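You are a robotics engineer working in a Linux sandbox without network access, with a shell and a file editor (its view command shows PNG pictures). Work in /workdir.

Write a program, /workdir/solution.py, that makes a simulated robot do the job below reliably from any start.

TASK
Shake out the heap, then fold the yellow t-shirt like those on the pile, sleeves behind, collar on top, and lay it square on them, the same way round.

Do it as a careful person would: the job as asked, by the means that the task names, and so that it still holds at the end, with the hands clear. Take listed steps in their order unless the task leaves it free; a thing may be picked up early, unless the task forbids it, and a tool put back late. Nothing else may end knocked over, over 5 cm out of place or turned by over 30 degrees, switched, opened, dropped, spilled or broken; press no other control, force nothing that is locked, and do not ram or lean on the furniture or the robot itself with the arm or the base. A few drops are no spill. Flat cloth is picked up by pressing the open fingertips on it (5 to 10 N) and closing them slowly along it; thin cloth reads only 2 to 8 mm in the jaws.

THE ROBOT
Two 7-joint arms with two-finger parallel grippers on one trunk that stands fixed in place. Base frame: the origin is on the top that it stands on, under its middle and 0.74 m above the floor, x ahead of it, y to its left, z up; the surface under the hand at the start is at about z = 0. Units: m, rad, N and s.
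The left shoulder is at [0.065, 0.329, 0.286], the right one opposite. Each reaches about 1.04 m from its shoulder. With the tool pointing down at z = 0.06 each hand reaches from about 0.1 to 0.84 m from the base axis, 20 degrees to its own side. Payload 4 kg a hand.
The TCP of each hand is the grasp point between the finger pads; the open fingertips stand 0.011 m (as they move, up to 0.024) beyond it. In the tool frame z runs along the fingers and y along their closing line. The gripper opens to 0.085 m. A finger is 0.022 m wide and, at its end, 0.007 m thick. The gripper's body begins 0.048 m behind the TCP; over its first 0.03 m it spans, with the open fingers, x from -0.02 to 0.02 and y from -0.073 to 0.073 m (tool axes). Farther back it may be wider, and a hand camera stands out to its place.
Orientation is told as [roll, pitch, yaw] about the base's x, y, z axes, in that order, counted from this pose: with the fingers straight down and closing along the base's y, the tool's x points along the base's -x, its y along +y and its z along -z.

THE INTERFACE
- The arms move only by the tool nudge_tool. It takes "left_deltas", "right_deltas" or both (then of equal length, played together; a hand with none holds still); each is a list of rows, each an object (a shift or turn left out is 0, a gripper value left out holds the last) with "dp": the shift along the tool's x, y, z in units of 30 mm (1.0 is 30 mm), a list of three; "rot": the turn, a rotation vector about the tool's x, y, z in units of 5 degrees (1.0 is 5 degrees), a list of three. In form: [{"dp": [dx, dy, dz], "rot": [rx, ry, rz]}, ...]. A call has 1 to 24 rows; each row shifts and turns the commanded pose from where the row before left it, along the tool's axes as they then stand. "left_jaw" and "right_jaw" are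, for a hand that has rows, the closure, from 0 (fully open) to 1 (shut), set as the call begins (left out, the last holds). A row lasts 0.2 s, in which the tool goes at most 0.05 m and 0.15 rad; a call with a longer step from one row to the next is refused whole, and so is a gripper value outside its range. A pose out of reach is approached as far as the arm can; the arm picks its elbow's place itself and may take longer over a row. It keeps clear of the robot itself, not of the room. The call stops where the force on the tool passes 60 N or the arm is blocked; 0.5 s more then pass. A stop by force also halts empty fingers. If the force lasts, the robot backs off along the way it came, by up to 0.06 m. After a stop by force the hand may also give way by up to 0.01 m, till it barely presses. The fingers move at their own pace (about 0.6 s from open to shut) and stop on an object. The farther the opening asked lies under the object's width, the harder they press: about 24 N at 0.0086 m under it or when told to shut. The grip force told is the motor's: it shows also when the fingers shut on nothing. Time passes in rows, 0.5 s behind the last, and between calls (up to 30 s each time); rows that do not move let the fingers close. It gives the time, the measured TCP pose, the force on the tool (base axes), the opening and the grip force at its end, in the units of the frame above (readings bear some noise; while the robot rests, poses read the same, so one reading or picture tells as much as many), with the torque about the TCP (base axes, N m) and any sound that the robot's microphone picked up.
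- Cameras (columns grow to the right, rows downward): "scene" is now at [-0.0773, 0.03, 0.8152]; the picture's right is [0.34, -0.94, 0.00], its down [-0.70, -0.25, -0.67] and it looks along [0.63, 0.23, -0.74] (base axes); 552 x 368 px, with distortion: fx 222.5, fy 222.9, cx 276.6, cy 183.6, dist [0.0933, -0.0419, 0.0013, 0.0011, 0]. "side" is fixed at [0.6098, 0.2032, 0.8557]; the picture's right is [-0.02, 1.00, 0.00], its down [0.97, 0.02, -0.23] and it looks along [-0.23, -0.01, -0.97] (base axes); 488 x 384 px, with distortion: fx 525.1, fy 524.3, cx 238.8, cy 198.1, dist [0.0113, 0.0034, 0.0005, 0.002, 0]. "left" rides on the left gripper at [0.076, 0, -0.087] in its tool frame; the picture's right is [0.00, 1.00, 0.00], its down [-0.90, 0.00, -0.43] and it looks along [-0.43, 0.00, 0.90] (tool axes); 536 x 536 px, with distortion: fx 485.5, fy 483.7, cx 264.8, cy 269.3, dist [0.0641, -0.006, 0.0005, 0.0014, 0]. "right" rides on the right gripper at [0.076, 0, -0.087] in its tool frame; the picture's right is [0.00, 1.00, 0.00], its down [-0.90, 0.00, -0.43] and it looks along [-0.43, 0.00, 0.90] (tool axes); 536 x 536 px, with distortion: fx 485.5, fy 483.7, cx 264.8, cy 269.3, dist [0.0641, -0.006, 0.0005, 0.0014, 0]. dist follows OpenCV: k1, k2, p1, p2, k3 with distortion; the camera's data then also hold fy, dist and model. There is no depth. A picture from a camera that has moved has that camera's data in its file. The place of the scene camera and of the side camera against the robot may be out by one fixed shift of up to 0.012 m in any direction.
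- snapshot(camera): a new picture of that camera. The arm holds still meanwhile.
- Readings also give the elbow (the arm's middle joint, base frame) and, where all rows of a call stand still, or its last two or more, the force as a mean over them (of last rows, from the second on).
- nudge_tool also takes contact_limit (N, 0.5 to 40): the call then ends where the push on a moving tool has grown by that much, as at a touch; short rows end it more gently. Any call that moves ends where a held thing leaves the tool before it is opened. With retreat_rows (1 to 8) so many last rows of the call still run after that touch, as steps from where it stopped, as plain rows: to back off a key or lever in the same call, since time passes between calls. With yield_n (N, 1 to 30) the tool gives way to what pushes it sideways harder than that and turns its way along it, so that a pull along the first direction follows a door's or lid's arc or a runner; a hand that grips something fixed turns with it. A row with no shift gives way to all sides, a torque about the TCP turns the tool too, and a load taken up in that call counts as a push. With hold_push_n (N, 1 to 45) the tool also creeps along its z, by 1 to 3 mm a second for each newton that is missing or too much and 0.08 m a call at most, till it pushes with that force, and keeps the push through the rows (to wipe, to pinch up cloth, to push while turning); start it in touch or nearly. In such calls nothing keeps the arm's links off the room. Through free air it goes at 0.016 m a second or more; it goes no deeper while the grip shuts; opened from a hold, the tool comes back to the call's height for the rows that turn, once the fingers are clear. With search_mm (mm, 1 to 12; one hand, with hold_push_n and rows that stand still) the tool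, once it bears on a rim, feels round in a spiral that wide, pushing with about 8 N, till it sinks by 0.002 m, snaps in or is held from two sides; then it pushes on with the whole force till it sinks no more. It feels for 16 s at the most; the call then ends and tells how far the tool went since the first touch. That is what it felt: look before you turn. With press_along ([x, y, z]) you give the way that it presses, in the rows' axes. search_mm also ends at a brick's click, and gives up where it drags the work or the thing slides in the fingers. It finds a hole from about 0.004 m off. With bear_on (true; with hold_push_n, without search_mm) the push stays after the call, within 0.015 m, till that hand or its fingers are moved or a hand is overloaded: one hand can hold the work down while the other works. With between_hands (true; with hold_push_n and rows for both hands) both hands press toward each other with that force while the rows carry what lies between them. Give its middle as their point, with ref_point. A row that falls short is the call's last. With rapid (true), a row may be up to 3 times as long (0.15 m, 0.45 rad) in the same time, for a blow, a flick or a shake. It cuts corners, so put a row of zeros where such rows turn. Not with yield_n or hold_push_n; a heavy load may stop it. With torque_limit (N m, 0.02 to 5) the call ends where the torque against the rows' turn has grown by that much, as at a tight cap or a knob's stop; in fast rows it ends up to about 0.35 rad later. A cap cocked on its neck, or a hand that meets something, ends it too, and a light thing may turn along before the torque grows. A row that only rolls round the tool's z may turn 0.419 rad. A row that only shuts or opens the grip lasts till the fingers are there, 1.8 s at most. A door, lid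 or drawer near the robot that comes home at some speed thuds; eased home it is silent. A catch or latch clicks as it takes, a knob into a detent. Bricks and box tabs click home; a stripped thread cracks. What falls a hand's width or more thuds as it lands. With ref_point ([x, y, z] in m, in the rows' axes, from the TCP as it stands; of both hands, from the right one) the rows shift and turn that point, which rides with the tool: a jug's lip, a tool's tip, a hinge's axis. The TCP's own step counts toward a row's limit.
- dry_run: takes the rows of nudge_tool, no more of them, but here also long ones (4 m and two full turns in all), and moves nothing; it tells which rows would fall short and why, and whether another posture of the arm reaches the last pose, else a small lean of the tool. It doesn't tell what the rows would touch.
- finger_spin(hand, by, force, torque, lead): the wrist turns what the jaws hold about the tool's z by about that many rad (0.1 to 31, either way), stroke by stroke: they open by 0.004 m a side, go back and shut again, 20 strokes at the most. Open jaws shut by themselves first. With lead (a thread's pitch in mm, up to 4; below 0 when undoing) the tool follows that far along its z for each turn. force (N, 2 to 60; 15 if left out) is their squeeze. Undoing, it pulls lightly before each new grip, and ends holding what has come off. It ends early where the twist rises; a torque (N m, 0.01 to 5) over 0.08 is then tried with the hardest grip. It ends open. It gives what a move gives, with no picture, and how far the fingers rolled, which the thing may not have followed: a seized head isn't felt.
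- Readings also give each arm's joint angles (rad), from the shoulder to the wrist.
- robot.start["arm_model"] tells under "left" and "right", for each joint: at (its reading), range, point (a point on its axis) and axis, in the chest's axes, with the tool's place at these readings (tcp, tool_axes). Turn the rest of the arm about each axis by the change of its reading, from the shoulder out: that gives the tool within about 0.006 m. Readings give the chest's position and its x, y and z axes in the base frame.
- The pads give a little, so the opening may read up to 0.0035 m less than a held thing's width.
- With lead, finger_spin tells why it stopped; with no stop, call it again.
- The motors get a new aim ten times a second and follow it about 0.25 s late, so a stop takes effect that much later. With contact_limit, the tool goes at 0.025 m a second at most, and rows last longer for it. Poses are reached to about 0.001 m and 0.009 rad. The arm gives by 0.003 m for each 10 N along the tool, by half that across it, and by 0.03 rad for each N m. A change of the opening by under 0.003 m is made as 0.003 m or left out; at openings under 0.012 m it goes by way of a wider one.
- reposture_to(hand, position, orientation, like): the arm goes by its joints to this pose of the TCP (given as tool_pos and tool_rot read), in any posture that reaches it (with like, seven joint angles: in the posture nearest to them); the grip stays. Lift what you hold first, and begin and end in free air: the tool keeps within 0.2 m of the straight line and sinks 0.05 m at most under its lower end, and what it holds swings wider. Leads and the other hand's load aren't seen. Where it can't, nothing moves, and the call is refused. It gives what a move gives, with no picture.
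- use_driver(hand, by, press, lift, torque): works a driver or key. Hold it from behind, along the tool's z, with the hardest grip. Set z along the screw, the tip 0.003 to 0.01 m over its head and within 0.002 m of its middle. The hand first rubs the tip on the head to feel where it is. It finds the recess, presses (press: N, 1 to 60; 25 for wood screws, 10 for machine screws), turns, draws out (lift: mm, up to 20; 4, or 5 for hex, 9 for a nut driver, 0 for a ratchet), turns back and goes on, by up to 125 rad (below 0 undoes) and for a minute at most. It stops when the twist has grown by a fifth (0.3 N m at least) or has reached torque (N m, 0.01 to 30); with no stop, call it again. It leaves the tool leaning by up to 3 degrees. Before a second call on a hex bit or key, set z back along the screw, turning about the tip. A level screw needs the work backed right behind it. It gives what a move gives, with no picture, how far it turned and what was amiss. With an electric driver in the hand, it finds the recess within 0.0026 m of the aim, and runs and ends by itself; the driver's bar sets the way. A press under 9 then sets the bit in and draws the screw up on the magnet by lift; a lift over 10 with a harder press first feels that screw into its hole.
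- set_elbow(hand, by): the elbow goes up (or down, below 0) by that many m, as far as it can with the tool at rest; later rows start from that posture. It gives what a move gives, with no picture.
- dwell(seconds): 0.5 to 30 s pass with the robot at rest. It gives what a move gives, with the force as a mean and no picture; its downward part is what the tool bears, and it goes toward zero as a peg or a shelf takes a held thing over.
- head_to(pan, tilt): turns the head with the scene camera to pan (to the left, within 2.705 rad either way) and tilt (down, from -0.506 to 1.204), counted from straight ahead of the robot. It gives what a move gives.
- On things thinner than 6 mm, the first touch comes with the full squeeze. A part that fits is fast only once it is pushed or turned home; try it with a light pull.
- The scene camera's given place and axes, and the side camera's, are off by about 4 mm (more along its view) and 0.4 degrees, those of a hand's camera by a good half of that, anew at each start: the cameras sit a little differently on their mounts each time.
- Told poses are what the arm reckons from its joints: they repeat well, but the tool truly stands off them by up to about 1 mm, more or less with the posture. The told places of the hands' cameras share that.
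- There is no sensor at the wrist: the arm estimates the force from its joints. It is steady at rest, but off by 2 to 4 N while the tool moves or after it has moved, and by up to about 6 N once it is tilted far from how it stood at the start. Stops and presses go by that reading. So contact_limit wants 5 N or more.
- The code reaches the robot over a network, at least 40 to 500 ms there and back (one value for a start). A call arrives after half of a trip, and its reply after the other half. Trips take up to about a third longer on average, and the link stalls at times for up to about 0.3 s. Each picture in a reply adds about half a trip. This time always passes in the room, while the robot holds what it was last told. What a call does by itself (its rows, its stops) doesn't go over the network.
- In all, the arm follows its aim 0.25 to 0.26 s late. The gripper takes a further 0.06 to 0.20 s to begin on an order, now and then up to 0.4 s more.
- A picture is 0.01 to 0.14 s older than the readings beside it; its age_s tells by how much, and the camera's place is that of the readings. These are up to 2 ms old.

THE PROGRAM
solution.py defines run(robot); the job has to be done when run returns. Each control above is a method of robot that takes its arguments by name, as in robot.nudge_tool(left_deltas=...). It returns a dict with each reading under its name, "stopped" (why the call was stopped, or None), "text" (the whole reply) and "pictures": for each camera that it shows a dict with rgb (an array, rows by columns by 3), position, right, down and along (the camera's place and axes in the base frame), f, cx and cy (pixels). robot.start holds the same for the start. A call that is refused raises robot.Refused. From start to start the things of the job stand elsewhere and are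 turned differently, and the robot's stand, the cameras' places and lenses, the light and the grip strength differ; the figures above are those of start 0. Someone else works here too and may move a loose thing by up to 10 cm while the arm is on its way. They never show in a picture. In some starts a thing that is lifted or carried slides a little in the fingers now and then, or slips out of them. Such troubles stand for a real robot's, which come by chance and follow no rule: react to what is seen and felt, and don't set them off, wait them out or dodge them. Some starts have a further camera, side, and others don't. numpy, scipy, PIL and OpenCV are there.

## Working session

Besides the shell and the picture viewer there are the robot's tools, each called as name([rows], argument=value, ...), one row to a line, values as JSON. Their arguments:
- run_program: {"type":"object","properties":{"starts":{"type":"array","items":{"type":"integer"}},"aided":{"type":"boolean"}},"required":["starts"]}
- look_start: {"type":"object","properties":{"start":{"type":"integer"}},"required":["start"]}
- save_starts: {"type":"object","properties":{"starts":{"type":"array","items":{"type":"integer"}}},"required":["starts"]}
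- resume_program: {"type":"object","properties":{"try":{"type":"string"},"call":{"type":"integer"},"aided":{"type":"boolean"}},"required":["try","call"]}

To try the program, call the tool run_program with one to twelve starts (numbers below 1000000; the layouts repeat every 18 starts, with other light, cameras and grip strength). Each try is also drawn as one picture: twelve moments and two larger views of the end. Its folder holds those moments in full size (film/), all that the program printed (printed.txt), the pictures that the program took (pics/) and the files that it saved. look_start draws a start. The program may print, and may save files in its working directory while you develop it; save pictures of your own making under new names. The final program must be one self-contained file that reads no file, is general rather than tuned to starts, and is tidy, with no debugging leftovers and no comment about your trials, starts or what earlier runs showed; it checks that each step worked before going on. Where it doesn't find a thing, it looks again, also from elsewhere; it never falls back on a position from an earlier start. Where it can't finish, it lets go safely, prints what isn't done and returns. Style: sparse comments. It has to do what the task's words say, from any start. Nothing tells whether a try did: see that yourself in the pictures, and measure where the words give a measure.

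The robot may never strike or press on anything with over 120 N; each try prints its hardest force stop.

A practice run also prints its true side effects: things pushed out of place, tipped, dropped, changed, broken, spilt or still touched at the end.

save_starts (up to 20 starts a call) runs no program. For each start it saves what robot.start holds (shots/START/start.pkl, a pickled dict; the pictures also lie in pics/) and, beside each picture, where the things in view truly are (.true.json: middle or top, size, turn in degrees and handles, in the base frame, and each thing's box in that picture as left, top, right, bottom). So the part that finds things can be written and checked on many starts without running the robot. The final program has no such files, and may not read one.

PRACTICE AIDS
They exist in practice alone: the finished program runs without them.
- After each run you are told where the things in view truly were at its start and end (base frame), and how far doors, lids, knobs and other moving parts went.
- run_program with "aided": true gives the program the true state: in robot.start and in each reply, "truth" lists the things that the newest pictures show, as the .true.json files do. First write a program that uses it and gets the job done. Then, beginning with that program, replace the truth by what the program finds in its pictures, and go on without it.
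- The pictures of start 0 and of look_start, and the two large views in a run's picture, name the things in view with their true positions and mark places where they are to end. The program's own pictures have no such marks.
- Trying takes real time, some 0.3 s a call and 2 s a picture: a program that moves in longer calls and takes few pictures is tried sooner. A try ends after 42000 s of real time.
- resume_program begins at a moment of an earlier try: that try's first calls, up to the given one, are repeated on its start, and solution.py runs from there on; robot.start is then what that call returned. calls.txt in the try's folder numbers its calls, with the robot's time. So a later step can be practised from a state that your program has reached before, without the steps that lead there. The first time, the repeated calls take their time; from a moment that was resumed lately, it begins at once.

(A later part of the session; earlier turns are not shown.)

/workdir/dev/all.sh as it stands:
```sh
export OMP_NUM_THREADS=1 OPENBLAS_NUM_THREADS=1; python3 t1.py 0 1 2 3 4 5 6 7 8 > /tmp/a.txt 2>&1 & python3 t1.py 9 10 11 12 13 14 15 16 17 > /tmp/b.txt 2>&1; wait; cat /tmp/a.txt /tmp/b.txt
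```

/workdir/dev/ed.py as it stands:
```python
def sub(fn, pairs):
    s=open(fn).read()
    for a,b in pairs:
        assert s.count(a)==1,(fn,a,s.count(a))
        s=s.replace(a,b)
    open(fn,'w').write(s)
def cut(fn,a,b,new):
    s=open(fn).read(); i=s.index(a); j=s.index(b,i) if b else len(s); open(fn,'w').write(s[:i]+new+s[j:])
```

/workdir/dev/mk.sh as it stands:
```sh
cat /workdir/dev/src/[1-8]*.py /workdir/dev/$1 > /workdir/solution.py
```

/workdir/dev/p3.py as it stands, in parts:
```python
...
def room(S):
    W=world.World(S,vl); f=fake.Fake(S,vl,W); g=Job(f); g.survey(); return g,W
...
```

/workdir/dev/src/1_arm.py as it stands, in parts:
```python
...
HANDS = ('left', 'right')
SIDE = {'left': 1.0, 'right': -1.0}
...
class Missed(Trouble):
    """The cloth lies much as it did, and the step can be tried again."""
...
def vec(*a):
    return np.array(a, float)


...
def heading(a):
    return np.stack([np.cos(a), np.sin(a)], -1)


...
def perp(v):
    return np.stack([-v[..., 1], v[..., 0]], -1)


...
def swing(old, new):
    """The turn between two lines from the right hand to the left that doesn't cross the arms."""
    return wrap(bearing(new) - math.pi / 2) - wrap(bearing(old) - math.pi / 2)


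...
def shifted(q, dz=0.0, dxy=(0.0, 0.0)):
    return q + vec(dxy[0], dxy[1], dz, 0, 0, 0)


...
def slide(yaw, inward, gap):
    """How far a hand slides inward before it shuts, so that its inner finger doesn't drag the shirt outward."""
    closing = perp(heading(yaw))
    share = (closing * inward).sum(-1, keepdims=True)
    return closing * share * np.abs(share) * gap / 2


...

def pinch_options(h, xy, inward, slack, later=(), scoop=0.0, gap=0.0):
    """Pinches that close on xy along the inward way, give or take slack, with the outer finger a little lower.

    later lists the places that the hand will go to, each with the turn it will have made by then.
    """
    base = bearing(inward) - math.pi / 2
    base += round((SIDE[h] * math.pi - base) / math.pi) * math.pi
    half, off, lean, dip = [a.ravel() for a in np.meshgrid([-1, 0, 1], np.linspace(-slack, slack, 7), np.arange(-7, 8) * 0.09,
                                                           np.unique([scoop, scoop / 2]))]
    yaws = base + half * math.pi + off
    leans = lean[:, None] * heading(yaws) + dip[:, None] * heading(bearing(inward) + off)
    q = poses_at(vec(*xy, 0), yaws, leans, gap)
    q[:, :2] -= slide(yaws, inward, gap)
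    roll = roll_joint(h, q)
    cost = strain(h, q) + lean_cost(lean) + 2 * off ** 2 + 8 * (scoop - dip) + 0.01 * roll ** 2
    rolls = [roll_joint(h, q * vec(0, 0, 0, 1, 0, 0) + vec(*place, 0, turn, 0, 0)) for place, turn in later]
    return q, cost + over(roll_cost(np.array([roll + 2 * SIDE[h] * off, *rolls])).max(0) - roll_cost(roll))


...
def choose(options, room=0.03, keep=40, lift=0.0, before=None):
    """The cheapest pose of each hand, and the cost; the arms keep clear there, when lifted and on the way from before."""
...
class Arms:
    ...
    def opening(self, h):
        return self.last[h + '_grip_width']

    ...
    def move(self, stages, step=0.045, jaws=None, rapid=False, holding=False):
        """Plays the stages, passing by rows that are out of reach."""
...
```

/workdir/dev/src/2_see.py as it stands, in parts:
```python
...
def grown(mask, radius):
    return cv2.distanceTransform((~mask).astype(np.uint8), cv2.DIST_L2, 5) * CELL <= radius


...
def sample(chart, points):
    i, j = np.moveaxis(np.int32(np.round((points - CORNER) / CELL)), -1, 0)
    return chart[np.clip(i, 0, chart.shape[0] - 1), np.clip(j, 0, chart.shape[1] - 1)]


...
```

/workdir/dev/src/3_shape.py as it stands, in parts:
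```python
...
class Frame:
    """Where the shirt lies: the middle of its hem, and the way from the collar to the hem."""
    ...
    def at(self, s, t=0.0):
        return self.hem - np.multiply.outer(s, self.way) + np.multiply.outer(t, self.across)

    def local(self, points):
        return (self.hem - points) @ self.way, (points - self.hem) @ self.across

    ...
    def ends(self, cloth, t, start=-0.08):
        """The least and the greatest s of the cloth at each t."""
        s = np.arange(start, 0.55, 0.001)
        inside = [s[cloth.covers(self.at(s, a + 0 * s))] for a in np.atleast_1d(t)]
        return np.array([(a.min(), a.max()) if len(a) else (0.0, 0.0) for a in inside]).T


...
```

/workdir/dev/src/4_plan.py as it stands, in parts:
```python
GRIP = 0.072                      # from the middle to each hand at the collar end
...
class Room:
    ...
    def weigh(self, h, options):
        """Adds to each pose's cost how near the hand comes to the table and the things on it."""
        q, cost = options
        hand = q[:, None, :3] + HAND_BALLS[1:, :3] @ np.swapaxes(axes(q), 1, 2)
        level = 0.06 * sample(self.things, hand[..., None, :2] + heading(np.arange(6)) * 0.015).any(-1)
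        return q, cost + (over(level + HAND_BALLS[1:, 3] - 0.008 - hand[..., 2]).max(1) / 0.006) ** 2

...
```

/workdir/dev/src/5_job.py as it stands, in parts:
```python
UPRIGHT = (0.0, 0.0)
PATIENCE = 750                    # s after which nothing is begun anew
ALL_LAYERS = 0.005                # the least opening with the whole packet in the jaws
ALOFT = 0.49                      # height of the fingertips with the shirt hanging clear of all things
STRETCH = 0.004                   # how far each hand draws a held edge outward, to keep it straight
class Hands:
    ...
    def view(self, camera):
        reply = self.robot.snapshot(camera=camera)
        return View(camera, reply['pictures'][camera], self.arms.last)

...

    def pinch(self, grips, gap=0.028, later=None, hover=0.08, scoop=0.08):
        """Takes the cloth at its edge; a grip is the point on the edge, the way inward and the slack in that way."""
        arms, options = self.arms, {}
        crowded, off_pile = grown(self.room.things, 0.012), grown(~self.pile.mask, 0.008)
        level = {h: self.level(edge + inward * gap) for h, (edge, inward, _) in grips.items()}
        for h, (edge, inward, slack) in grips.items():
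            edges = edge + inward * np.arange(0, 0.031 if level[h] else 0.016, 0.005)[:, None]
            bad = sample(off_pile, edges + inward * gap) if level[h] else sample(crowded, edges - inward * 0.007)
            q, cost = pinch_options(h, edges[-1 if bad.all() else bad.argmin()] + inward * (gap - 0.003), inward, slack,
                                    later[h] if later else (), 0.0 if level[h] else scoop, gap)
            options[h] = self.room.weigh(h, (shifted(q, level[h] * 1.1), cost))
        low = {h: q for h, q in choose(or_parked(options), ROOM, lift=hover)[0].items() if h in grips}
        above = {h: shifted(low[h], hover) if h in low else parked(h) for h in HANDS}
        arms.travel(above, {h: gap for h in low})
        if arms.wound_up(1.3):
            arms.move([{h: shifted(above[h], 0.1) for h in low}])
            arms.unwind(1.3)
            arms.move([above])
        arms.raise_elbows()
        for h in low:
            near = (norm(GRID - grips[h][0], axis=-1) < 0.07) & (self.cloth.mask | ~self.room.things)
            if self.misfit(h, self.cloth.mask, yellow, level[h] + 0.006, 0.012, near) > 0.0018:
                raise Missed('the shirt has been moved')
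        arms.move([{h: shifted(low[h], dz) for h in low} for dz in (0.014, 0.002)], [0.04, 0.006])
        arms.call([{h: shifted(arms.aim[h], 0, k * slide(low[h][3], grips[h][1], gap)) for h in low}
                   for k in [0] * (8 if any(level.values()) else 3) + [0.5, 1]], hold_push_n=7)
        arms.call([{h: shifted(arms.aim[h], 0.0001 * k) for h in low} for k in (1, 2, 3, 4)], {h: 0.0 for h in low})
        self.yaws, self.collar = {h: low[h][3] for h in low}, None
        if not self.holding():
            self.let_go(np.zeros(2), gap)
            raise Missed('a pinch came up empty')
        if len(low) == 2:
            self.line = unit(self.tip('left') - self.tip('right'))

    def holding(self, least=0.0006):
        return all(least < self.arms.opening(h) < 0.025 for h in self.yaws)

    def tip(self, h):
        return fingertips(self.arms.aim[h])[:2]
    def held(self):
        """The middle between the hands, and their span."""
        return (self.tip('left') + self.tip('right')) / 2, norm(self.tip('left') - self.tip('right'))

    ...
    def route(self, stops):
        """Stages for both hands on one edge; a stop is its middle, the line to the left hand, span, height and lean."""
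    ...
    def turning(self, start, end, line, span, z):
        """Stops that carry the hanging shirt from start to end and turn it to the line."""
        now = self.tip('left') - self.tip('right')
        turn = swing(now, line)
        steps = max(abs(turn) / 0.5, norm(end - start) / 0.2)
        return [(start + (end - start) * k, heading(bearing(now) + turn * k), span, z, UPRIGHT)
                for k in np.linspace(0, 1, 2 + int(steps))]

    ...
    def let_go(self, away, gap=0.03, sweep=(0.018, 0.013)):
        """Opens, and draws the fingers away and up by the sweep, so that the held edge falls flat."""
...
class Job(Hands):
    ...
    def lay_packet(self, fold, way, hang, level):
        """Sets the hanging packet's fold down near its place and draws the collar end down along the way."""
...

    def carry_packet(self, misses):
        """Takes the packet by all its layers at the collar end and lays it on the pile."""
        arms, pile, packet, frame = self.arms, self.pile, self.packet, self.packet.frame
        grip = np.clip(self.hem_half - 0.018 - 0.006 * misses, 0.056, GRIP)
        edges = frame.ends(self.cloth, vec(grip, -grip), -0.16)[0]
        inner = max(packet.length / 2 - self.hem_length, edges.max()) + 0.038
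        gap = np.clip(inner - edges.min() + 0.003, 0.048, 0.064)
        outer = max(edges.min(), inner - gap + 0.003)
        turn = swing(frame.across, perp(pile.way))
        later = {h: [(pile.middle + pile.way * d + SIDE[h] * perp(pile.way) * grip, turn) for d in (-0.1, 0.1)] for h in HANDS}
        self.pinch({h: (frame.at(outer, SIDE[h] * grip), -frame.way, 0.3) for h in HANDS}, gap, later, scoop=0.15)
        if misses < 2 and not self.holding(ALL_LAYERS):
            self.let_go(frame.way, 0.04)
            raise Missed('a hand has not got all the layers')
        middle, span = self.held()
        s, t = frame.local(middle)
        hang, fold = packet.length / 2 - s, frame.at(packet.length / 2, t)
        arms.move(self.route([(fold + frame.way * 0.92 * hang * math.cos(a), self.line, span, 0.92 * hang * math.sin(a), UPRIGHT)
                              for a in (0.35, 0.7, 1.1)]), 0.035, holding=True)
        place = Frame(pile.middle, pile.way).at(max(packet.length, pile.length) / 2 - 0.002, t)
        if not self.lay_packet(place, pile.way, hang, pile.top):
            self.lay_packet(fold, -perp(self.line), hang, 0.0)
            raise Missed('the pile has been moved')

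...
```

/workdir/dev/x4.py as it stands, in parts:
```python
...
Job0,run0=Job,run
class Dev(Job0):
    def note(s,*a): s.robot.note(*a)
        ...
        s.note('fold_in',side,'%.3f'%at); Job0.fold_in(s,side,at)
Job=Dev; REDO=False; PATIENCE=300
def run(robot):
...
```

View /workdir/dev/v/a.png

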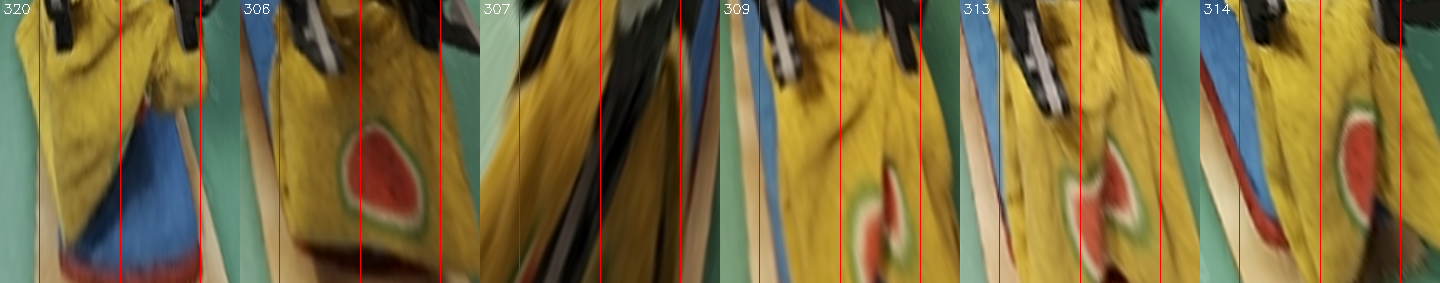

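```bash
cd /workdir/runs; python3 - <<'E'
import re,glob
rows=[]
for run in sorted(glob.glob('01[1-4]_start*')):
    log=open(run+'/log.txt').read()
    a=re.search(r'carry_packet/pinch/pinch 4.*\n.* w(0.0[01]\S*) .*\n.* w(\S+) .*\n\d+ .*carry_packet \d+.*\n.* w(\S+) .*\n.* w(\S+) ',log)
    b=re.search(r'# packet .*size (\S+) (\S+) fill (\S+).*beyond (\[.*)',log)
    if a and b:
        w=[float(x)*1e3 for x in a.groups()]; i=0 if w[2]<w[3] else 1
        rows.append((w[2+i],run[-3:],'%.1f>%.1f (%.2f)'%(w[i],w[2+i],w[2+i]/w[i]),*b.groups()))
for r in sorted(rows): print(*r[1:])
E
```

```text
274 3.9>3.6 (0.92) 0.234 0.187 0.86 [[0, 6], [25, -6], [-11, 26], [14, -26]]
286 6.5>4.7 (0.72) 0.240 0.203 0.85 [[7, 29], [14, -11], [9, -2], [16, 20]]
287 7.1>5.1 (0.72) 0.236 0.194 0.90 [[-12, 5], [13, -1], [0, 30], [25, -26]]
241 6.8>5.2 (0.76) 0.212 0.189 0.91 [[6, 9], [-14, -4], [10, -26], [-10, 31]]
278 7.1>5.5 (0.77) 0.233 0.174 0.86 [[2, -20], [1, 7], [13, 5], [12, -19]]
307 5.9>5.6 (0.95) 0.211 0.190 0.88 [[-15, 11], [7, -3], [-15, 21], [7, -13]]
320 8.8>5.6 (0.64) 0.212 0.232 0.73 [[-11, 43], [0, 8], [-8, 18], [3, 32]]
315 6.5>5.7 (0.88) 0.218 0.198 0.94 [[6, 4], [4, 12], [-3, 10], [-5, 6]]
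259 7.2>6.0 (0.83) 0.218 0.205 0.87 [[-6, 14], [8, 6], [-6, 20], [7, -1]]
244 7.2>6.1 (0.85) 0.209 0.204 0.92 [[2, 5], [4, 13], [-12, 15], [-10, 3]]
252 7.6>6.4 (0.84) 0.206 0.227 0.91 [[-20, 27], [-15, 14], [1, 19], [7, 21]]
300 6.7>6.4 (0.96) 0.215 0.185 0.90 [[3, 1], [3, 2], [-3, 2], [-3, 1]]
309 7.6>6.4 (0.84) 0.208 0.192 0.88 [[1, 5], [13, 7], [-22, 20], [-9, -9]]
261 7.7>6.5 (0.84) 0.204 0.195 0.88 [[-6, 2], [-6, 9], [-8, 9], [-8, 2]]
302 6.5>6.5 (1.00) 0.202 0.192 0.91 [[12, -4], [1, 14], [-13, 2], [-25, 8]]
306 7.2>6.5 (0.90) 0.222 0.197 0.94 [[0, 7], [2, 2], [3, 5], [5, 5]]
322 6.7>6.5 (0.97) 0.214 0.196 0.93 [[1, 7], [2, 6], [-5, 8], [-3, 5]]
262 7.1>6.7 (0.94) 0.222 0.195 0.90 [[5, -1], [-1, 7], [4, 0], [-2, 6]]
263 7.2>6.7 (0.93) 0.223 0.190 0.89 [[14, -6], [-1, 13], [3, -5], [-12, 12]]
310 8.0>6.7 (0.84) 0.214 0.202 0.92 [[-2, 9], [10, 9], [-12, 22], [1, -3]]
312 8.0>6.7 (0.84) 0.218 0.194 0.92 [[-4, 3], [10, 5], [-7, 20], [6, -12]]
236 7.2>6.8 (0.94) 0.224 0.187 0.87 [[-13, -8], [2, 9], [-2, 27], [13, -26]]
282 7.6>6.8 (0.89) 0.223 0.190 0.91 [[-5, 11], [23, -7], [-18, 25], [9, -21]]
249 7.6>6.9 (0.91) 0.224 0.200 0.92 [[9, 10], [1, 3], [6, -6], [-2, 19]]
255 7.6>6.9 (0.91) 0.213 0.195 0.90 [[-6, 8], [-3, 4], [2, 7], [5, 5]]
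266 7.1>6.9 (0.97) 0.222 0.208 0.86 [[-2, 14], [6, 11], [-1, 19], [6, 6]]
253 8.0>7.0 (0.88) 0.205 0.200 0.91 [[6, -1], [-11, 18], [-1, 0], [-18, 17]]
238 8.3>7.1 (0.86) 0.202 0.199 0.91 [[-23, 32], [-21, -19], [6, -17], [8, 30]]
260 7.1>7.1 (1.00) 0.209 0.192 0.90 [[-18, 7], [-1, -3], [-5, 15], [12, -11]]
313 8.8>7.1 (0.81) 0.222 0.191 0.90 [[-1, 4], [5, 1], [1, 8], [7, -2]]
284 8.1>7.2 (0.89) 0.236 0.210 0.89 [[7, 15], [6, 13], [10, 12], [9, 16]]
254 8.2>7.5 (0.91) 0.218 0.202 0.85 [[-6, 13], [-16, 5], [11, -5], [1, 23]]
247 8.4>7.6 (0.90) 0.212 0.202 0.90 [[-4, 6], [-5, 9], [-3, 8], [-4, 7]]
251 8.4>7.6 (0.90) 0.217 0.196 0.89 [[-6, 5], [-7, 4], [5, 3], [4, 6]]
258 8.0>7.6 (0.95) 0.207 0.191 0.91 [[-14, 1], [-12, 2], [0, 4], [2, -1]]
273 8.0>7.6 (0.95) 0.222 0.190 0.90 [[-8, 9], [8, -3], [-9, 16], [7, -10]]
283 8.4>7.6 (0.90) 0.225 0.190 0.92 [[-1, 8], [8, -3], [0, 7], [8, -2]]
308 8.1>7.6 (0.94) 0.219 0.200 0.91 [[-2, 8], [-5, 9], [1, 6], [-2, 11]]
323 7.9>7.7 (0.97) 0.222 0.198 0.91 [[6, 3], [-1, 8], [6, 0], [-2, 12]]
270 9.1>7.9 (0.87) 0.233 0.203 0.89 [[4, 10], [10, 9], [3, 16], [9, 3]]
242 9.1>8.0 (0.88) 0.220 0.196 0.89 [[-7, 16], [9, -9], [-8, 9], [8, -1]]
250 8.8>8.0 (0.91) 0.212 0.196 0.89 [[2, 8], [-1, 4], [0, 1], [-3, 11]]
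288 8.8>8.4 (0.95) 0.205 0.211 0.90 [[-8, 18], [1, 6], [-17, 14], [-8, 9]]
314 9.9>8.7 (0.88) 0.204 0.195 0.88 [[-26, 6], [-12, -2], [-8, 13], [6, -8]]
```

```bash
cd /workdir/dev; python3 - <<'E'
from ed import *
sub('src/1_arm.py',[('''def pinch_options(h, xy, inward, slack, later=(), scoop=0.0, gap=0.0):
    """Pinches that close on xy along the inward way, give or take slack, with the outer finger a little lower.

    later lists the places that the hand will go to, each with the turn it will have made by then.
    """''','''def pinch_options(h, xy, inward, slack, later=(), scoop=0.0, gap=0.0, centred=False):
    """Pinches that close on xy along the inward way, give or take slack, with the outer finger a little lower.

    later lists the places that the hand will go to, each with the turn it will have made by then.
    If centred, a turned or leaning hand is shifted so that its fingers' lowest corners straddle the way.
    """'''),
('''    q[:, :2] -= slide(yaws, inward, gap)
''','''    q[:, :2] -= slide(yaws, inward, gap)
    if centred:
        q[:, :2] += np.outer(gap / 2 * np.sin(off), perp(inward)) + 0.008 * np.tanh(lean / 0.25)[:, None] * heading(yaws)
''')])
cut('src/5_job.py',"    def pinch(self, grips,","        low = {h: q for h, q in choose(or_parked",'''    def depth(self, edge, inward, gap, level):
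        """How far within the edge a pinch has to begin, to stay on the pile or off other things."""
        depths = np.arange(0, 0.031 if level else 0.016, 0.005)
        edges = edge + inward * depths[:, None]
        if level:
            bad = sample(grown(~self.pile.mask, 0.008), edges + inward * gap)
        else:
            bad = sample(grown(self.room.things, 0.012), edges - inward * 0.007)
        return depths[-1 if bad.all() else bad.argmin()]

    def pinch(self, grips, gap=0.028, later=None, hover=0.08, scoop=0.08, centred=False):
        """Takes the cloth at its edge; a grip is the point on the edge, the way inward and the slack in that way."""
        arms, options = self.arms, {}
        level = {h: self.level(edge + inward * gap) for h, (edge, inward, _) in grips.items()}
        depth = max(self.depth(edge, inward, gap, level[h]) for h, (edge, inward, _) in grips.items())
        for h, (edge, inward, slack) in grips.items():
            q, cost = pinch_options(h, edge + inward * (depth + gap - 0.003), inward, slack, later[h] if later else (),
                                    0.0 if level[h] else scoop, gap, centred)
            options[h] = self.room.weigh(h, (shifted(q, level[h] * 1.1), cost))
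''')
cut('src/5_job.py',"    def carry_packet(self, misses):","        place = Frame(pile.middle, pile.way).at(max",'''    def pinch_packet(self, misses):
        """Takes the packet at its collar end, deep enough to have the hem that lies hidden under it."""
        pile, packet, frame = self.pile, self.packet, self.packet.frame
        grip = np.clip(self.hem_half - 0.018 - 0.006 * misses, 0.056, GRIP)
        edges = frame.ends(self.cloth, vec(grip, -grip), -0.16)[0]
        inner = max(packet.length / 2 - self.hem_length, edges.max()) + 0.038 + 0.006 * misses
        gap = np.clip(inner - edges.min() + 0.003, 0.048, 0.064)
        outer = max(edges.min(), inner - gap + 0.003)
        turn = swing(frame.across, perp(pile.way))
        later = {h: [(pile.middle + pile.way * d + SIDE[h] * perp(pile.way) * grip, turn) for d in (-0.1, 0.1)] for h in HANDS}
        self.pinch({h: (frame.at(outer, SIDE[h] * grip), -frame.way, 0.3) for h in HANDS}, gap, later, scoop=0.15, centred=True)
        if misses < 2 and min(self.arms.opening(h) for h in HANDS) < TOP_LAYERS:
            self.let_go(frame.way, 0.04)
            raise Missed('a hand has not got all the layers')

    def carry_packet(self, misses):
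        """Lifts the packet by all its layers and lays it on the pile; where a layer slips, it is put back."""
        arms, pile, packet, frame = self.arms, self.pile, self.packet, self.packet.frame
        self.pinch_packet(misses)
        pinched = {h: shifted(arms.aim[h], 0.006) for h in HANDS}
        least = {h: min(0.8 * arms.opening(h), ALL_LAYERS) for h in HANDS}
        middle, span = self.held()
        s, t = frame.local(middle)
        hang, fold = packet.length / 2 - s, frame.at(packet.length / 2, t)
        rise = self.route([(fold + frame.way * 0.92 * hang * math.cos(a), self.line, span, 0.92 * hang * math.sin(a), UPRIGHT)
                           for a in (0.35, 0.7, 1.1)])
        arms.move(rise, 0.035, holding=True)
        if misses < 2 and any(arms.opening(h) < least[h] for h in HANDS):
            arms.move(rise[-2::-1] + [pinched], 0.03)
            self.let_go(frame.way, 0.04)
            raise Missed('a layer slipped out of a hand')
''')
sub('src/5_job.py',[("""ALL_LAYERS = 0.005                # the least opening with the whole packet in the jaws
""" if 0 else "ALL_LAYERS = 0.005                # the least opening with the whole packet in the jaws\n",
"TOP_LAYERS = 0.005                # the greatest opening with only the packet's upper half in the jaws\nALL_LAYERS = 0.0057               # the least one that is sure to hold all of it\n"),
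('''    def holding(self, least=0.0006):
        return all(least < self.arms.opening(h) < 0.025 for h in self.yaws)

''',''),
("        if not self.holding():\n","        if not all(0.0006 < arms.opening(h) < 0.025 for h in low):\n")])
E
grep -n "holding(" src/*.py; sed -n 1,12p src/5_job.py; cat t1.py | head -60
```

```text
UPRIGHT = (0.0, 0.0)
PATIENCE = 750                    # s after which nothing is begun anew
TOP_LAYERS = 0.005                # the greatest opening with only the packet's upper half in the jaws
ALL_LAYERS = 0.0057               # the least one that is sure to hold all of it
ALOFT = 0.49                      # height of the fingertips with the shirt hanging clear of all things
STRETCH = 0.004                   # how far each hand draws a held edge outward, to keep it straight


class Hands:
    """Looking, pinching and carrying."""
import sys,os,time; sys.path.insert(0,'/workdir'); sys.path.insert(0,'/workdir/dev')
import importlib, fake, world
for S in map(int,sys.argv[1:]):
    d=f'/tmp/f_start{S}'; os.makedirs(d,exist_ok=True); os.chdir(d); t0=time.time()
    import solution as m; importlib.reload(m)
    W=world.World(S,m); world.hook(m,W); f=fake.Fake(S,m,W)
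    m.run(f); print(S,'layout',S%18,'sim %.0f s, cpu %.0f s'%(f.t,time.time()-t0),'unwinds',os.popen('grep -c look/unwind log.txt; grep -c pinch/unwind log.txt; grep -c raise_elbows log.txt; grep -c -E "DONE|AGAIN" log.txt').read().split(),('\n'+os.popen('grep -E "WARN|REFUSED|TROUBLE|missed" log.txt | grep -v forced | cut -c1-150').read()).rstrip())
```

```bash
cd /workdir/dev; cp x4.py x5.py; python3 - <<'E'
from ed import *
sub('x5.py',[("Job=Dev; REDO",'''    def lay_packet(s,fold,way,hang,level):
        global STRETCH
        if not level: return Job0.lay_packet(s,fold,way,hang,level)
        s.note('lifted'); s.view('scene')
        line,span,foot=perp(way),s.held()[1],fold+way*0.016
        stops=s.turning(s.held()[0],foot,line,span,level+hang+0.035); s.arms.move(s.route(stops),0.035,holding=True); s.note('hanging'); s.view('scene')
        for d in (0.006,0.012):
            s.arms.move(s.route([(foot,line,span+d,stops[-1][3],UPRIGHT)]*3),0.004,holding=True); s.note('stretched',d); s.view('scene')
        STRETCH=0.0
        try: return Job0.lay_packet(s,fold,way,hang,level)
        finally: STRETCH=0.004
Job=Dev; REDO''')])
E
sh mk.sh x5.py; time sh all.sh
```

```text
0 layout 0 sim 176 s, cpu 11 s unwinds ['7', '0', '0', '1'] 
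1 layout 1 sim 166 s, cpu 19 s unwinds ['5', '0', '0', '1'] 
79 [112.5|15] nudge fold/fold/attempt/attempt/logged/<lambda>/fold_across/pinch/pinch/travel 6  WARN clearance 0.010
82 [114.0|15] nudge fold/fold/attempt/attempt/logged/<lambda>/fold_across/pinch/pinch 4  WARN clearance 0.010
83 [115.7|15] nudge fold/fold/attempt/attempt/logged/<lambda>/fold_across/pinch/pinch 5  WARN clearance 0.009
84 [117.2|15] nudge fold/fold/attempt/attempt/logged/<lambda>/fold_across/pinch/pinch 4  WARN clearance 0.009
2 layout 2 sim 174 s, cpu 18 s unwinds ['7', '0', '0', '1'] 
123 [170.3|18] nudge stack/stack/see_packet/see_packet/see_cloth/see_cloth/look/travel 10  WARN clearance 0.001
3 layout 3 sim 195 s, cpu 11 s unwinds ['12', '0', '2', '1'] 
4 layout 4 sim 177 s, cpu 11 s unwinds ['8', '0', '1', '1'] 
5 layout 5 sim 193 s, cpu 10 s unwinds ['13', '0', '1', '1'] 
6 layout 6 sim 175 s, cpu 13 s unwinds ['6', '0', '1', '1'] 
7 layout 7 sim 182 s, cpu 13 s unwinds ['9', '0', '1', '1'] 
8 layout 8 sim 182 s, cpu 19 s unwinds ['9', '0', '0', '1'] 
85 [124.9|15] nudge fold/fold/attempt/attempt/logged/<lambda>/fold_across/pinch/pinch 5  WARN clearance 0.009
86 [126.4|15] nudge fold/fold/attempt/attempt/logged/<lambda>/fold_across/pinch/pinch 4  WARN clearance 0.008
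9 layout 9 sim 169 s, cpu 22 s unwinds ['3', '0', '0', '1'] 
10 layout 10 sim 173 s, cpu 11 s unwinds ['5', '0', '2', '1'] 
11 layout 11 sim 177 s, cpu 13 s unwinds ['6', '0', '2', '1'] 
12 layout 12 sim 175 s, cpu 11 s unwinds ['7', '0', '1', '1'] 
13 layout 13 sim 172 s, cpu 11 s unwinds ['7', '0', '0', '1'] 
14 layout 14 sim 184 s, cpu 15 s unwinds ['9', '0', '0', '1'] 
20 [30.7|4] nudge spread/spread/shake_out/lay_out/lay/lay 19  WARN clearance 0.001
15 layout 15 sim 175 s, cpu 13 s unwinds ['8', '0', '1', '1'] 
16 layout 16 sim 192 s, cpu 16 s unwinds ['10', '0', '3', '1'] 
21 [34.0|5] nudge spread/spread/shake_out/lay_out/lay/lay/let_go 8  WARN clearance 0.003
17 layout 17 sim 192 s, cpu 13 s unwinds ['10', '0', '3', '1'] 
86 [132.0|9] nudge fold/fold/attempt/attempt/logged/<lambda>/fold_across/pinch/pinch/travel 6  WARN clearance 0.011
90 [135.2|9] nudge fold/fold/attempt/attempt/logged/<lambda>/fold_across/pinch/pinch 5  WARN clearance 0.010
91 [136.7|9] nudge fold/fold/attempt/attempt/logged/<lambda>/fold_across/pinch/pinch 4  WARN clearance 0.010
real	2m5.534s
user	3m28.784s
sys	0m38.122s
```

run_program(starts=[325,327,328,329,330,332,334,335,336,337,338,339], aided=false)

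```text
start 325: the program ran to its end; ended at 442 s after 224 calls; force stops 0; side effects: none; picture: runs/015_start325/film.png
truly, at the start (base frame, m): yellow t-shirt middle [0.505, 0.145, 0.032], its own corners (two of the hem, then the upper outer ends) [[0.46, 0.21, 0.001], [0.505, 0.152, 0.001], [0.447, 0.051, 0.001], [0.542, 0.232, 0.001]], the middle of its top edge [0.53, 0.061, 0.005], 20% lying open; folded blue t-shirt middle [0.195, 0.133, 0.041], turned -115.0 degrees; folded red t-shirt middle [0.195, 0.128, 0.02], turned -116.0 degrees; washing board middle [0.194, 0.131, 0.005], turned -116.0 degrees
truly, at the end (base frame, m): yellow t-shirt middle [0.501, 0.494, 0.016], its own corners (two of the hem, then the upper outer ends) [[0.571, 0.551, 0.008], [0.568, 0.469, 0.018], [0.523, 0.422, 0.018], [0.502, 0.535, 0.009]], the middle of its top edge [0.594, 0.509, 0.002], 24% lying open
truly, parts that move: noodle machine crank turns from 0 (shut) to 360 (open) degrees: 0 at the start, 0 to 0 on the way, 0 at the end
The yellow t-shirt is not folded and laid on the pile: the shirt could not be pinched.

start 327: the program ran to its end; ended at 287 s after 135 calls; force stops 0; side effects: none; picture: runs/015_start327/film.png
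truly, at the start (base frame, m): yellow t-shirt middle [0.502, 0.165, 0.032], its own corners (two of the hem, then the upper outer ends) [[0.423, 0.171, 0.001], [0.496, 0.169, 0.001], [0.538, 0.06, 0.001], [0.459, 0.249, 0.001]], the middle of its top edge [0.582, 0.13, 0.005], 20% lying open; purple towel middle [0.498, 0.423, 0.016], its own corners [[0.43, 0.297, 0.001], [0.593, 0.319, 0.012], [0.553, 0.526, 0.001], [0.409, 0.528, 0.001]], 29% lying open; folded blue t-shirt middle [0.254, -0.148, 0.041], turned -88.0 degrees; folded red t-shirt middle [0.257, -0.152, 0.02], turned -90.0 degrees; washing board middle [0.254, -0.15, 0.005], turned -89.0 degrees
truly, at the end (base frame, m): yellow t-shirt middle [0.247, -0.146, 0.065], its own corners (two of the hem, then the upper outer ends) [[0.335, -0.11, 0.066], [0.33, -0.194, 0.068], [0.254, -0.184, 0.062], [0.257, -0.075, 0.063]], the middle of its top edge [0.351, -0.159, 0.055], 27% lying open; purple towel middle [0.498, 0.423, 0.016], its own corners [[0.411, 0.288, 0.001], [0.593, 0.319, 0.012], [0.553, 0.526, 0.001], [0.409, 0.528, 0.001]], 29% lying open

start 328: the program ran to its end; ended at 248 s after 130 calls; force stops 0; side effects: none; picture: runs/015_start328/film.png
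truly, at the start (base frame, m): yellow t-shirt middle [0.593, 0.155, 0.032], its own corners (two of the hem, then the upper outer ends) [[0.515, 0.143, 0.001], [0.586, 0.158, 0.001], [0.652, 0.062, 0.001], [0.53, 0.226, 0.001]], the middle of its top edge [0.679, 0.141, 0.005], 21% lying open; folded blue t-shirt middle [0.332, -0.181, 0.041], turned -64.0 degrees; folded red t-shirt middle [0.335, -0.188, 0.02], turned -66.0 degrees; washing board middle [0.333, -0.183, 0.005], turned -65.0 degrees; purple towel middle [0.598, 0.423, 0.016], its own corners [[0.53, 0.297, 0.001], [0.693, 0.319, 0.012], [0.653, 0.526, 0.001], [0.509, 0.528, 0.001]], 29% lying open
truly, at the end (base frame, m): yellow t-shirt middle [0.311, -0.169, 0.069], its own corners (two of the hem, then the upper outer ends) [[0.392, -0.108, 0.061], [0.284, -0.097, 0.048], [0.342, -0.197, 0.065], [0.315, -0.122, 0.079]], the middle of its top edge [0.423, -0.161, 0.053], 28% lying open; purple towel middle [0.598, 0.423, 0.016], its own corners [[0.53, 0.297, 0.001], [0.693, 0.319, 0.012], [0.653, 0.526, 0.001], [0.509, 0.528, 0.001]], 29% lying open; folded blue t-shirt middle [0.332, -0.181, 0.041], turned -64.0 degrees; folded red t-shirt middle [0.335, -0.188, 0.02], turned -66.0 degrees; washing board middle [0.333, -0.183, 0.005], turned -65.0 degrees

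start 329: the program ran to its end; ended at 422 s after 223 calls; force stops 0; side effects: none; picture: runs/015_start329/film.png
truly, at the start (base frame, m): yellow t-shirt middle [0.435, 0.198, 0.032], its own corners (two of the hem, then the upper outer ends) [[0.357, 0.187, 0.001], [0.428, 0.201, 0.001], [0.494, 0.105, 0.001], [0.373, 0.27, 0.001]], the middle of its top edge [0.521, 0.184, 0.005], 20% lying open; folded blue t-shirt middle [0.224, -0.115, 0.041], turned -103.0 degrees; folded red t-shirt middle [0.223, -0.124, 0.02], turned -104.0 degrees; purple towel middle [0.498, 0.473, 0.016], its own corners [[0.43, 0.347, 0.001], [0.593, 0.369, 0.012], [0.553, 0.576, 0.001], [0.409, 0.578, 0.001]], 29% lying open; washing board middle [0.224, -0.118, 0.005], turned -104.0 degrees
truly, at the end (base frame, m): yellow t-shirt middle [0.484, 0.093, 0.016], its own corners (two of the hem, then the upper outer ends) [[0.592, 0.089, 0.015], [0.503, 0.01, 0.021], [0.46, 0.076, 0.019], [0.511, 0.096, 0.005]], the middle of its top edge [0.543, 0.026, 0.002], 26% lying open; purple towel middle [0.498, 0.473, 0.016], its own corners [[0.41, 0.339, 0.001], [0.593, 0.369, 0.012], [0.553, 0.576, 0.001], [0.409, 0.578, 0.001]], 29% lying open
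The yellow t-shirt is not folded and laid on the pile: the shirt could not be pinched.

start 330: the program ran to its end; ended at 247 s after 128 calls; force stops 0; side effects: none; picture: runs/015_start330/film.png
truly, at the start (base frame, m): yellow t-shirt middle [0.563, 0.059, 0.032], its own corners (two of the hem, then the upper outer ends) [[0.484, 0.054, 0.001], [0.556, 0.063, 0.001], [0.613, -0.039, 0.001], [0.507, 0.136, 0.001]], the middle of its top edge [0.647, 0.037, 0.005], 21% lying open; folded blue t-shirt middle [0.333, -0.216, 0.041], turned -77.0 degrees; folded red t-shirt middle [0.337, -0.214, 0.02], turned -79.0 degrees; washing board middle [0.334, -0.218, 0.005], turned -78.0 degrees; purple towel middle [0.598, 0.323, 0.016], its own corners [[0.53, 0.197, 0.001], [0.693, 0.219, 0.012], [0.653, 0.426, 0.001], [0.509, 0.428, 0.001]], 29% lying open
truly, at the end (base frame, m): yellow t-shirt middle [0.335, -0.213, 0.065], its own corners (two of the hem, then the upper outer ends) [[0.421, -0.134, 0.061], [0.423, -0.224, 0.069], [0.352, -0.254, 0.063], [0.326, -0.157, 0.06]], the middle of its top edge [0.433, -0.197, 0.053], 28% lying open; folded blue t-shirt middle [0.333, -0.216, 0.041], turned -77.0 degrees; purple towel middle [0.598, 0.323, 0.015], its own corners [[0.545, 0.187, 0.001], [0.693, 0.219, 0.012], [0.653, 0.426, 0.001], [0.509, 0.428, 0.001]], 29% lying open; folded red t-shirt middle [0.337, -0.214, 0.02], turned -79.0 degrees; washing board middle [0.334, -0.218, 0.005], turned -78.0 degrees
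truly, parts that move: noodle machine crank turns from 0 (shut) to 360 (open) degrees: 0 at the start, 0 to 0 on the way, 0 at the end

start 332: the program ran to its end; ended at 334 s after 150 calls; force stops 0; side effects: none; picture: runs/015_start332/film.png
truly, at the start (base frame, m): yellow t-shirt middle [0.568, -0.01, 0.032], its own corners (two of the hem, then the upper outer ends) [[0.489, -0.001, 0.001], [0.561, -0.006, 0.001], [0.599, -0.116, 0.001], [0.526, 0.075, 0.001]], the middle of its top edge [0.646, -0.047, 0.005], 21% lying open; folded blue t-shirt middle [0.35, -0.243, 0.041], turned -68.0 degrees; folded red t-shirt middle [0.354, -0.248, 0.02], turned -69.0 degrees; washing board middle [0.352, -0.245, 0.005], turned -68.0 degrees; purple towel middle [0.598, 0.273, 0.016], its own corners [[0.53, 0.147, 0.001], [0.693, 0.169, 0.012], [0.653, 0.376, 0.001], [0.509, 0.378, 0.001]], 29% lying open
truly, at the end (base frame, m): yellow t-shirt middle [0.346, -0.242, 0.065], its own corners (two of the hem, then the upper outer ends) [[0.398, -0.171, 0.068], [0.427, -0.249, 0.063], [0.396, -0.256, 0.059], [0.342, -0.2, 0.068]], the middle of its top edge [0.441, -0.208, 0.059], 28% lying open; folded blue t-shirt middle [0.35, -0.243, 0.041], turned -68.0 degrees; folded red t-shirt middle [0.354, -0.248, 0.02], turned -69.0 degrees; washing board middle [0.352, -0.245, 0.005], turned -68.0 degrees; purple towel middle [0.598, 0.273, 0.016], its own corners [[0.53, 0.147, 0.001], [0.693, 0.169, 0.012], [0.653, 0.376, 0.001], [0.509, 0.378, 0.001]], 29% lying open
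truly, parts that move: noodle machine crank turns from 0 (shut) to 360 (open) degrees: 0 at the start, 0 to 0 on the way, 0 at the end

start 334: the program ran to its end; ended at 77 s after 35 calls; force stops 0; side effects: none; picture: runs/015_start334/film.png
truly, at the start (base frame, m): yellow t-shirt middle [0.595, 0.055, 0.032], its own corners (two of the hem, then the upper outer ends) [[0.517, 0.068, 0.001], [0.589, 0.06, 0.001], [0.622, -0.052, 0.001], [0.558, 0.143, 0.001]], the middle of its top edge [0.672, 0.015, 0.005], 21% lying open; folded blue t-shirt middle [0.337, -0.235, 0.041], turned -72.0 degrees; folded red t-shirt middle [0.341, -0.236, 0.02], turned -73.0 degrees; washing board middle [0.338, -0.237, 0.005], turned -73.0 degrees; purple towel middle [0.598, 0.324, 0.016], its own corners [[0.53, 0.197, 0.001], [0.693, 0.219, 0.012], [0.653, 0.426, 0.001], [0.509, 0.428, 0.001]], 29% lying open
truly, at the end (base frame, m): yellow t-shirt middle [0.277, 0.29, 0.009], its own corners (two of the hem, then the upper outer ends) [[0.46, 0.428, 0.005], [0.438, 0.136, 0.002], [0.136, 0.1, 0.014], [0.178, 0.5, 0.015]], the middle of its top edge [0.298, 0.28, 0.008], 63% lying open; purple towel middle [0.598, 0.324, 0.016], its own corners [[0.525, 0.193, 0.001], [0.693, 0.219, 0.012], [0.653, 0.426, 0.001], [0.509, 0.428, 0.001]], 29% lying open
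truly, parts that move: noodle machine crank turns from 0 (shut) to 360 (open) degrees: 0 at the start, 0 to 0 on the way, 0 at the end

start 335: the program ran to its end; ended at 243 s after 129 calls; force stops 0; side effects: none; picture: runs/015_start335/film.png
truly, at the start (base frame, m): yellow t-shirt middle [0.542, 0.046, 0.032], its own corners (two of the hem, then the upper outer ends) [[0.47, 0.012, 0.001], [0.535, 0.046, 0.001], [0.625, -0.028, 0.001], [0.463, 0.097, 0.001]], the middle of its top edge [0.629, 0.056, 0.005], 20% lying open; purple towel middle [0.598, 0.324, 0.016], its own corners [[0.53, 0.197, 0.001], [0.693, 0.219, 0.012], [0.653, 0.426, 0.001], [0.509, 0.428, 0.001]], 29% lying open; folded blue t-shirt middle [0.333, -0.255, 0.041], turned -88.0 degrees; folded red t-shirt middle [0.337, -0.258, 0.02], turned -89.0 degrees; washing board middle [0.333, -0.257, 0.005], turned -88.0 degrees
truly, at the end (base frame, m): yellow t-shirt middle [0.341, -0.252, 0.065], its own corners (two of the hem, then the upper outer ends) [[0.428, -0.189, 0.072], [0.447, -0.283, 0.068], [0.353, -0.268, 0.065], [0.306, -0.184, 0.062]], the middle of its top edge [0.441, -0.25, 0.062], 26% lying open; folded blue t-shirt middle [0.333, -0.255, 0.041], turned -88.0 degrees; noodle machine crank middle [0.424, 0.844, 0.187], turned to 0.0 degrees (shut 0.0, open 360.0); folded red t-shirt middle [0.337, -0.258, 0.02], turned -89.0 degrees; washing board middle [0.333, -0.257, 0.005], turned -88.0 degrees; purple towel middle [0.597, 0.323, 0.016], its own corners [[0.498, 0.187, 0.001], [0.693, 0.219, 0.012], [0.653, 0.426, 0.001], [0.509, 0.428, 0.001]], 30% lying open
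truly, parts that move: noodle machine crank turns from 0 (shut) to 360 (open) degrees: 0 at the start, 0 to 0 on the way, 0 at the end

start 336: the program ran to its end; ended at 310 s after 145 calls; force stops 0; side effects: none; picture: runs/015_start336/film.png
truly, at the start (base frame, m): yellow t-shirt middle [0.619, 0.149, 0.032], its own corners (two of the hem, then the upper outer ends) [[0.54, 0.148, 0.001], [0.613, 0.153, 0.001], [0.664, 0.048, 0.001], [0.568, 0.229, 0.001]], the middle of its top edge [0.702, 0.122, 0.005], 21% lying open; folded blue t-shirt middle [0.325, -0.081, 0.041], turned -109.0 degrees; folded red t-shirt middle [0.324, -0.085, 0.02], turned -111.0 degrees; washing board middle [0.325, -0.083, 0.005], turned -110.0 degrees; purple towel middle [0.598, 0.423, 0.016], its own corners [[0.53, 0.297, 0.001], [0.693, 0.319, 0.012], [0.653, 0.526, 0.001], [0.509, 0.528, 0.001]], 29% lying open
truly, at the end (base frame, m): yellow t-shirt middle [0.324, -0.079, 0.066], its own corners (two of the hem, then the upper outer ends) [[0.409, -0.072, 0.068], [0.37, -0.145, 0.074], [0.336, -0.096, 0.057], [0.35, -0.024, 0.066]], the middle of its top edge [0.421, -0.121, 0.053], 28% lying open; purple towel middle [0.598, 0.422, 0.015], its own corners [[0.531, 0.268, 0.001], [0.695, 0.32, 0.011], [0.653, 0.526, 0.001], [0.509, 0.528, 0.001]], 30% lying open

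start 337: the program ran to its end; ended at 260 s after 130 calls; force stops 0; side effects: none; picture: runs/015_start337/film.png
truly, at the start (base frame, m): yellow t-shirt middle [0.584, 0.171, 0.032], its own corners (two of the hem, then the upper outer ends) [[0.505, 0.177, 0.001], [0.578, 0.175, 0.001], [0.62, 0.067, 0.001], [0.54, 0.254, 0.001]], the middle of its top edge [0.664, 0.137, 0.005], 21% lying open; folded blue t-shirt middle [0.357, -0.164, 0.041], turned -59.0 degrees; folded red t-shirt middle [0.36, -0.172, 0.02], turned -61.0 degrees; washing board middle [0.359, -0.166, 0.005], turned -60.0 degrees; purple towel middle [0.598, 0.424, 0.016], its own corners [[0.53, 0.297, 0.001], [0.693, 0.319, 0.012], [0.653, 0.526, 0.001], [0.509, 0.528, 0.001]], 29% lying open
truly, at the end (base frame, m): yellow t-shirt middle [0.348, -0.167, 0.065], its own corners (two of the hem, then the upper outer ends) [[0.413, -0.113, 0.064], [0.426, -0.161, 0.068], [0.387, -0.217, 0.061], [0.335, -0.101, 0.06]], the middle of its top edge [0.446, -0.134, 0.053], 27% lying open; purple towel middle [0.597, 0.423, 0.016], its own corners [[0.511, 0.286, 0.001], [0.693, 0.319, 0.012], [0.653, 0.526, 0.001], [0.509, 0.528, 0.001]], 30% lying open; folded blue t-shirt middle [0.357, -0.164, 0.041], turned -59.0 degrees; folded red t-shirt middle [0.36, -0.172, 0.02], turned -61.0 degrees; washing board middle [0.359, -0.166, 0.005], turned -60.0 degrees

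start 338: the program ran to its end; ended at 305 s after 133 calls; force stops 0; side effects: none; picture: runs/015_start338/film.png
truly, at the start (base frame, m): yellow t-shirt middle [0.479, 0.248, 0.032], its own corners (two of the hem, then the upper outer ends) [[0.402, 0.228, 0.001], [0.472, 0.25, 0.001], [0.546, 0.16, 0.001], [0.411, 0.313, 0.001]], the middle of its top edge [0.566, 0.241, 0.005], 20% lying open; folded blue t-shirt middle [0.223, -0.025, 0.041], turned -87.0 degrees; folded red t-shirt middle [0.228, -0.027, 0.02], turned -88.0 degrees; washing board middle [0.224, -0.027, 0.005], turned -87.0 degrees; purple towel middle [0.498, 0.523, 0.016], its own corners [[0.43, 0.397, 0.001], [0.593, 0.419, 0.012], [0.553, 0.626, 0.001], [0.409, 0.628, 0.001]], 29% lying open
truly, at the end (base frame, m): yellow t-shirt middle [0.22, -0.019, 0.065], its own corners (two of the hem, then the upper outer ends) [[0.298, 0.037, 0.062], [0.3, -0.056, 0.069], [0.231, -0.068, 0.069], [0.237, 0.046, 0.06]], the middle of its top edge [0.326, -0.008, 0.053], 28% lying open; purple towel middle [0.498, 0.523, 0.016], its own corners [[0.43, 0.397, 0.001], [0.593, 0.419, 0.012], [0.553, 0.626, 0.001], [0.409, 0.628, 0.001]], 29% lying open

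start 339: the program ran to its end; ended at 252 s after 127 calls; force stops 0; side effects: none; picture: runs/015_start339/film.png
truly, at the start (base frame, m): yellow t-shirt middle [0.576, 0.07, 0.032], its own corners (two of the hem, then the upper outer ends) [[0.498, 0.061, 0.001], [0.569, 0.073, 0.001], [0.631, -0.025, 0.001], [0.517, 0.144, 0.001]], the middle of its top edge [0.662, 0.052, 0.005], 21% lying open; folded blue t-shirt middle [0.37, -0.275, 0.041], turned -65.0 degrees; folded red t-shirt middle [0.373, -0.282, 0.02], turned -66.0 degrees; washing board middle [0.371, -0.277, 0.005], turned -66.0 degrees; purple towel middle [0.598, 0.323, 0.016], its own corners [[0.53, 0.197, 0.001], [0.693, 0.219, 0.012], [0.653, 0.426, 0.001], [0.509, 0.428, 0.001]], 29% lying open
truly, at the end (base frame, m): yellow t-shirt middle [0.363, -0.275, 0.065], its own corners (two of the hem, then the upper outer ends) [[0.432, -0.23, 0.069], [0.44, -0.275, 0.067], [0.37, -0.257, 0.074], [0.345, -0.199, 0.066]], the middle of its top edge [0.468, -0.246, 0.053], 27% lying open; folded blue t-shirt middle [0.37, -0.275, 0.041], turned -65.0 degrees; folded red t-shirt middle [0.373, -0.282, 0.02], turned -66.0 degrees; noodle machine crank middle [0.424, 0.844, 0.187], turned to 0.0 degrees (shut 0.0, open 360.0); washing board middle [0.371, -0.277, 0.005], turned -66.0 degrees; purple towel middle [0.598, 0.323, 0.016], its own corners [[0.521, 0.191, 0.001], [0.693, 0.219, 0.012], [0.653, 0.426, 0.001], [0.509, 0.428, 0.001]], 29% lying open
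truly, parts that move: noodle machine crank turns from 0 (shut) to 360 (open) degrees: 0 at the start, 0 to 0 on the way, 0 at the end
```

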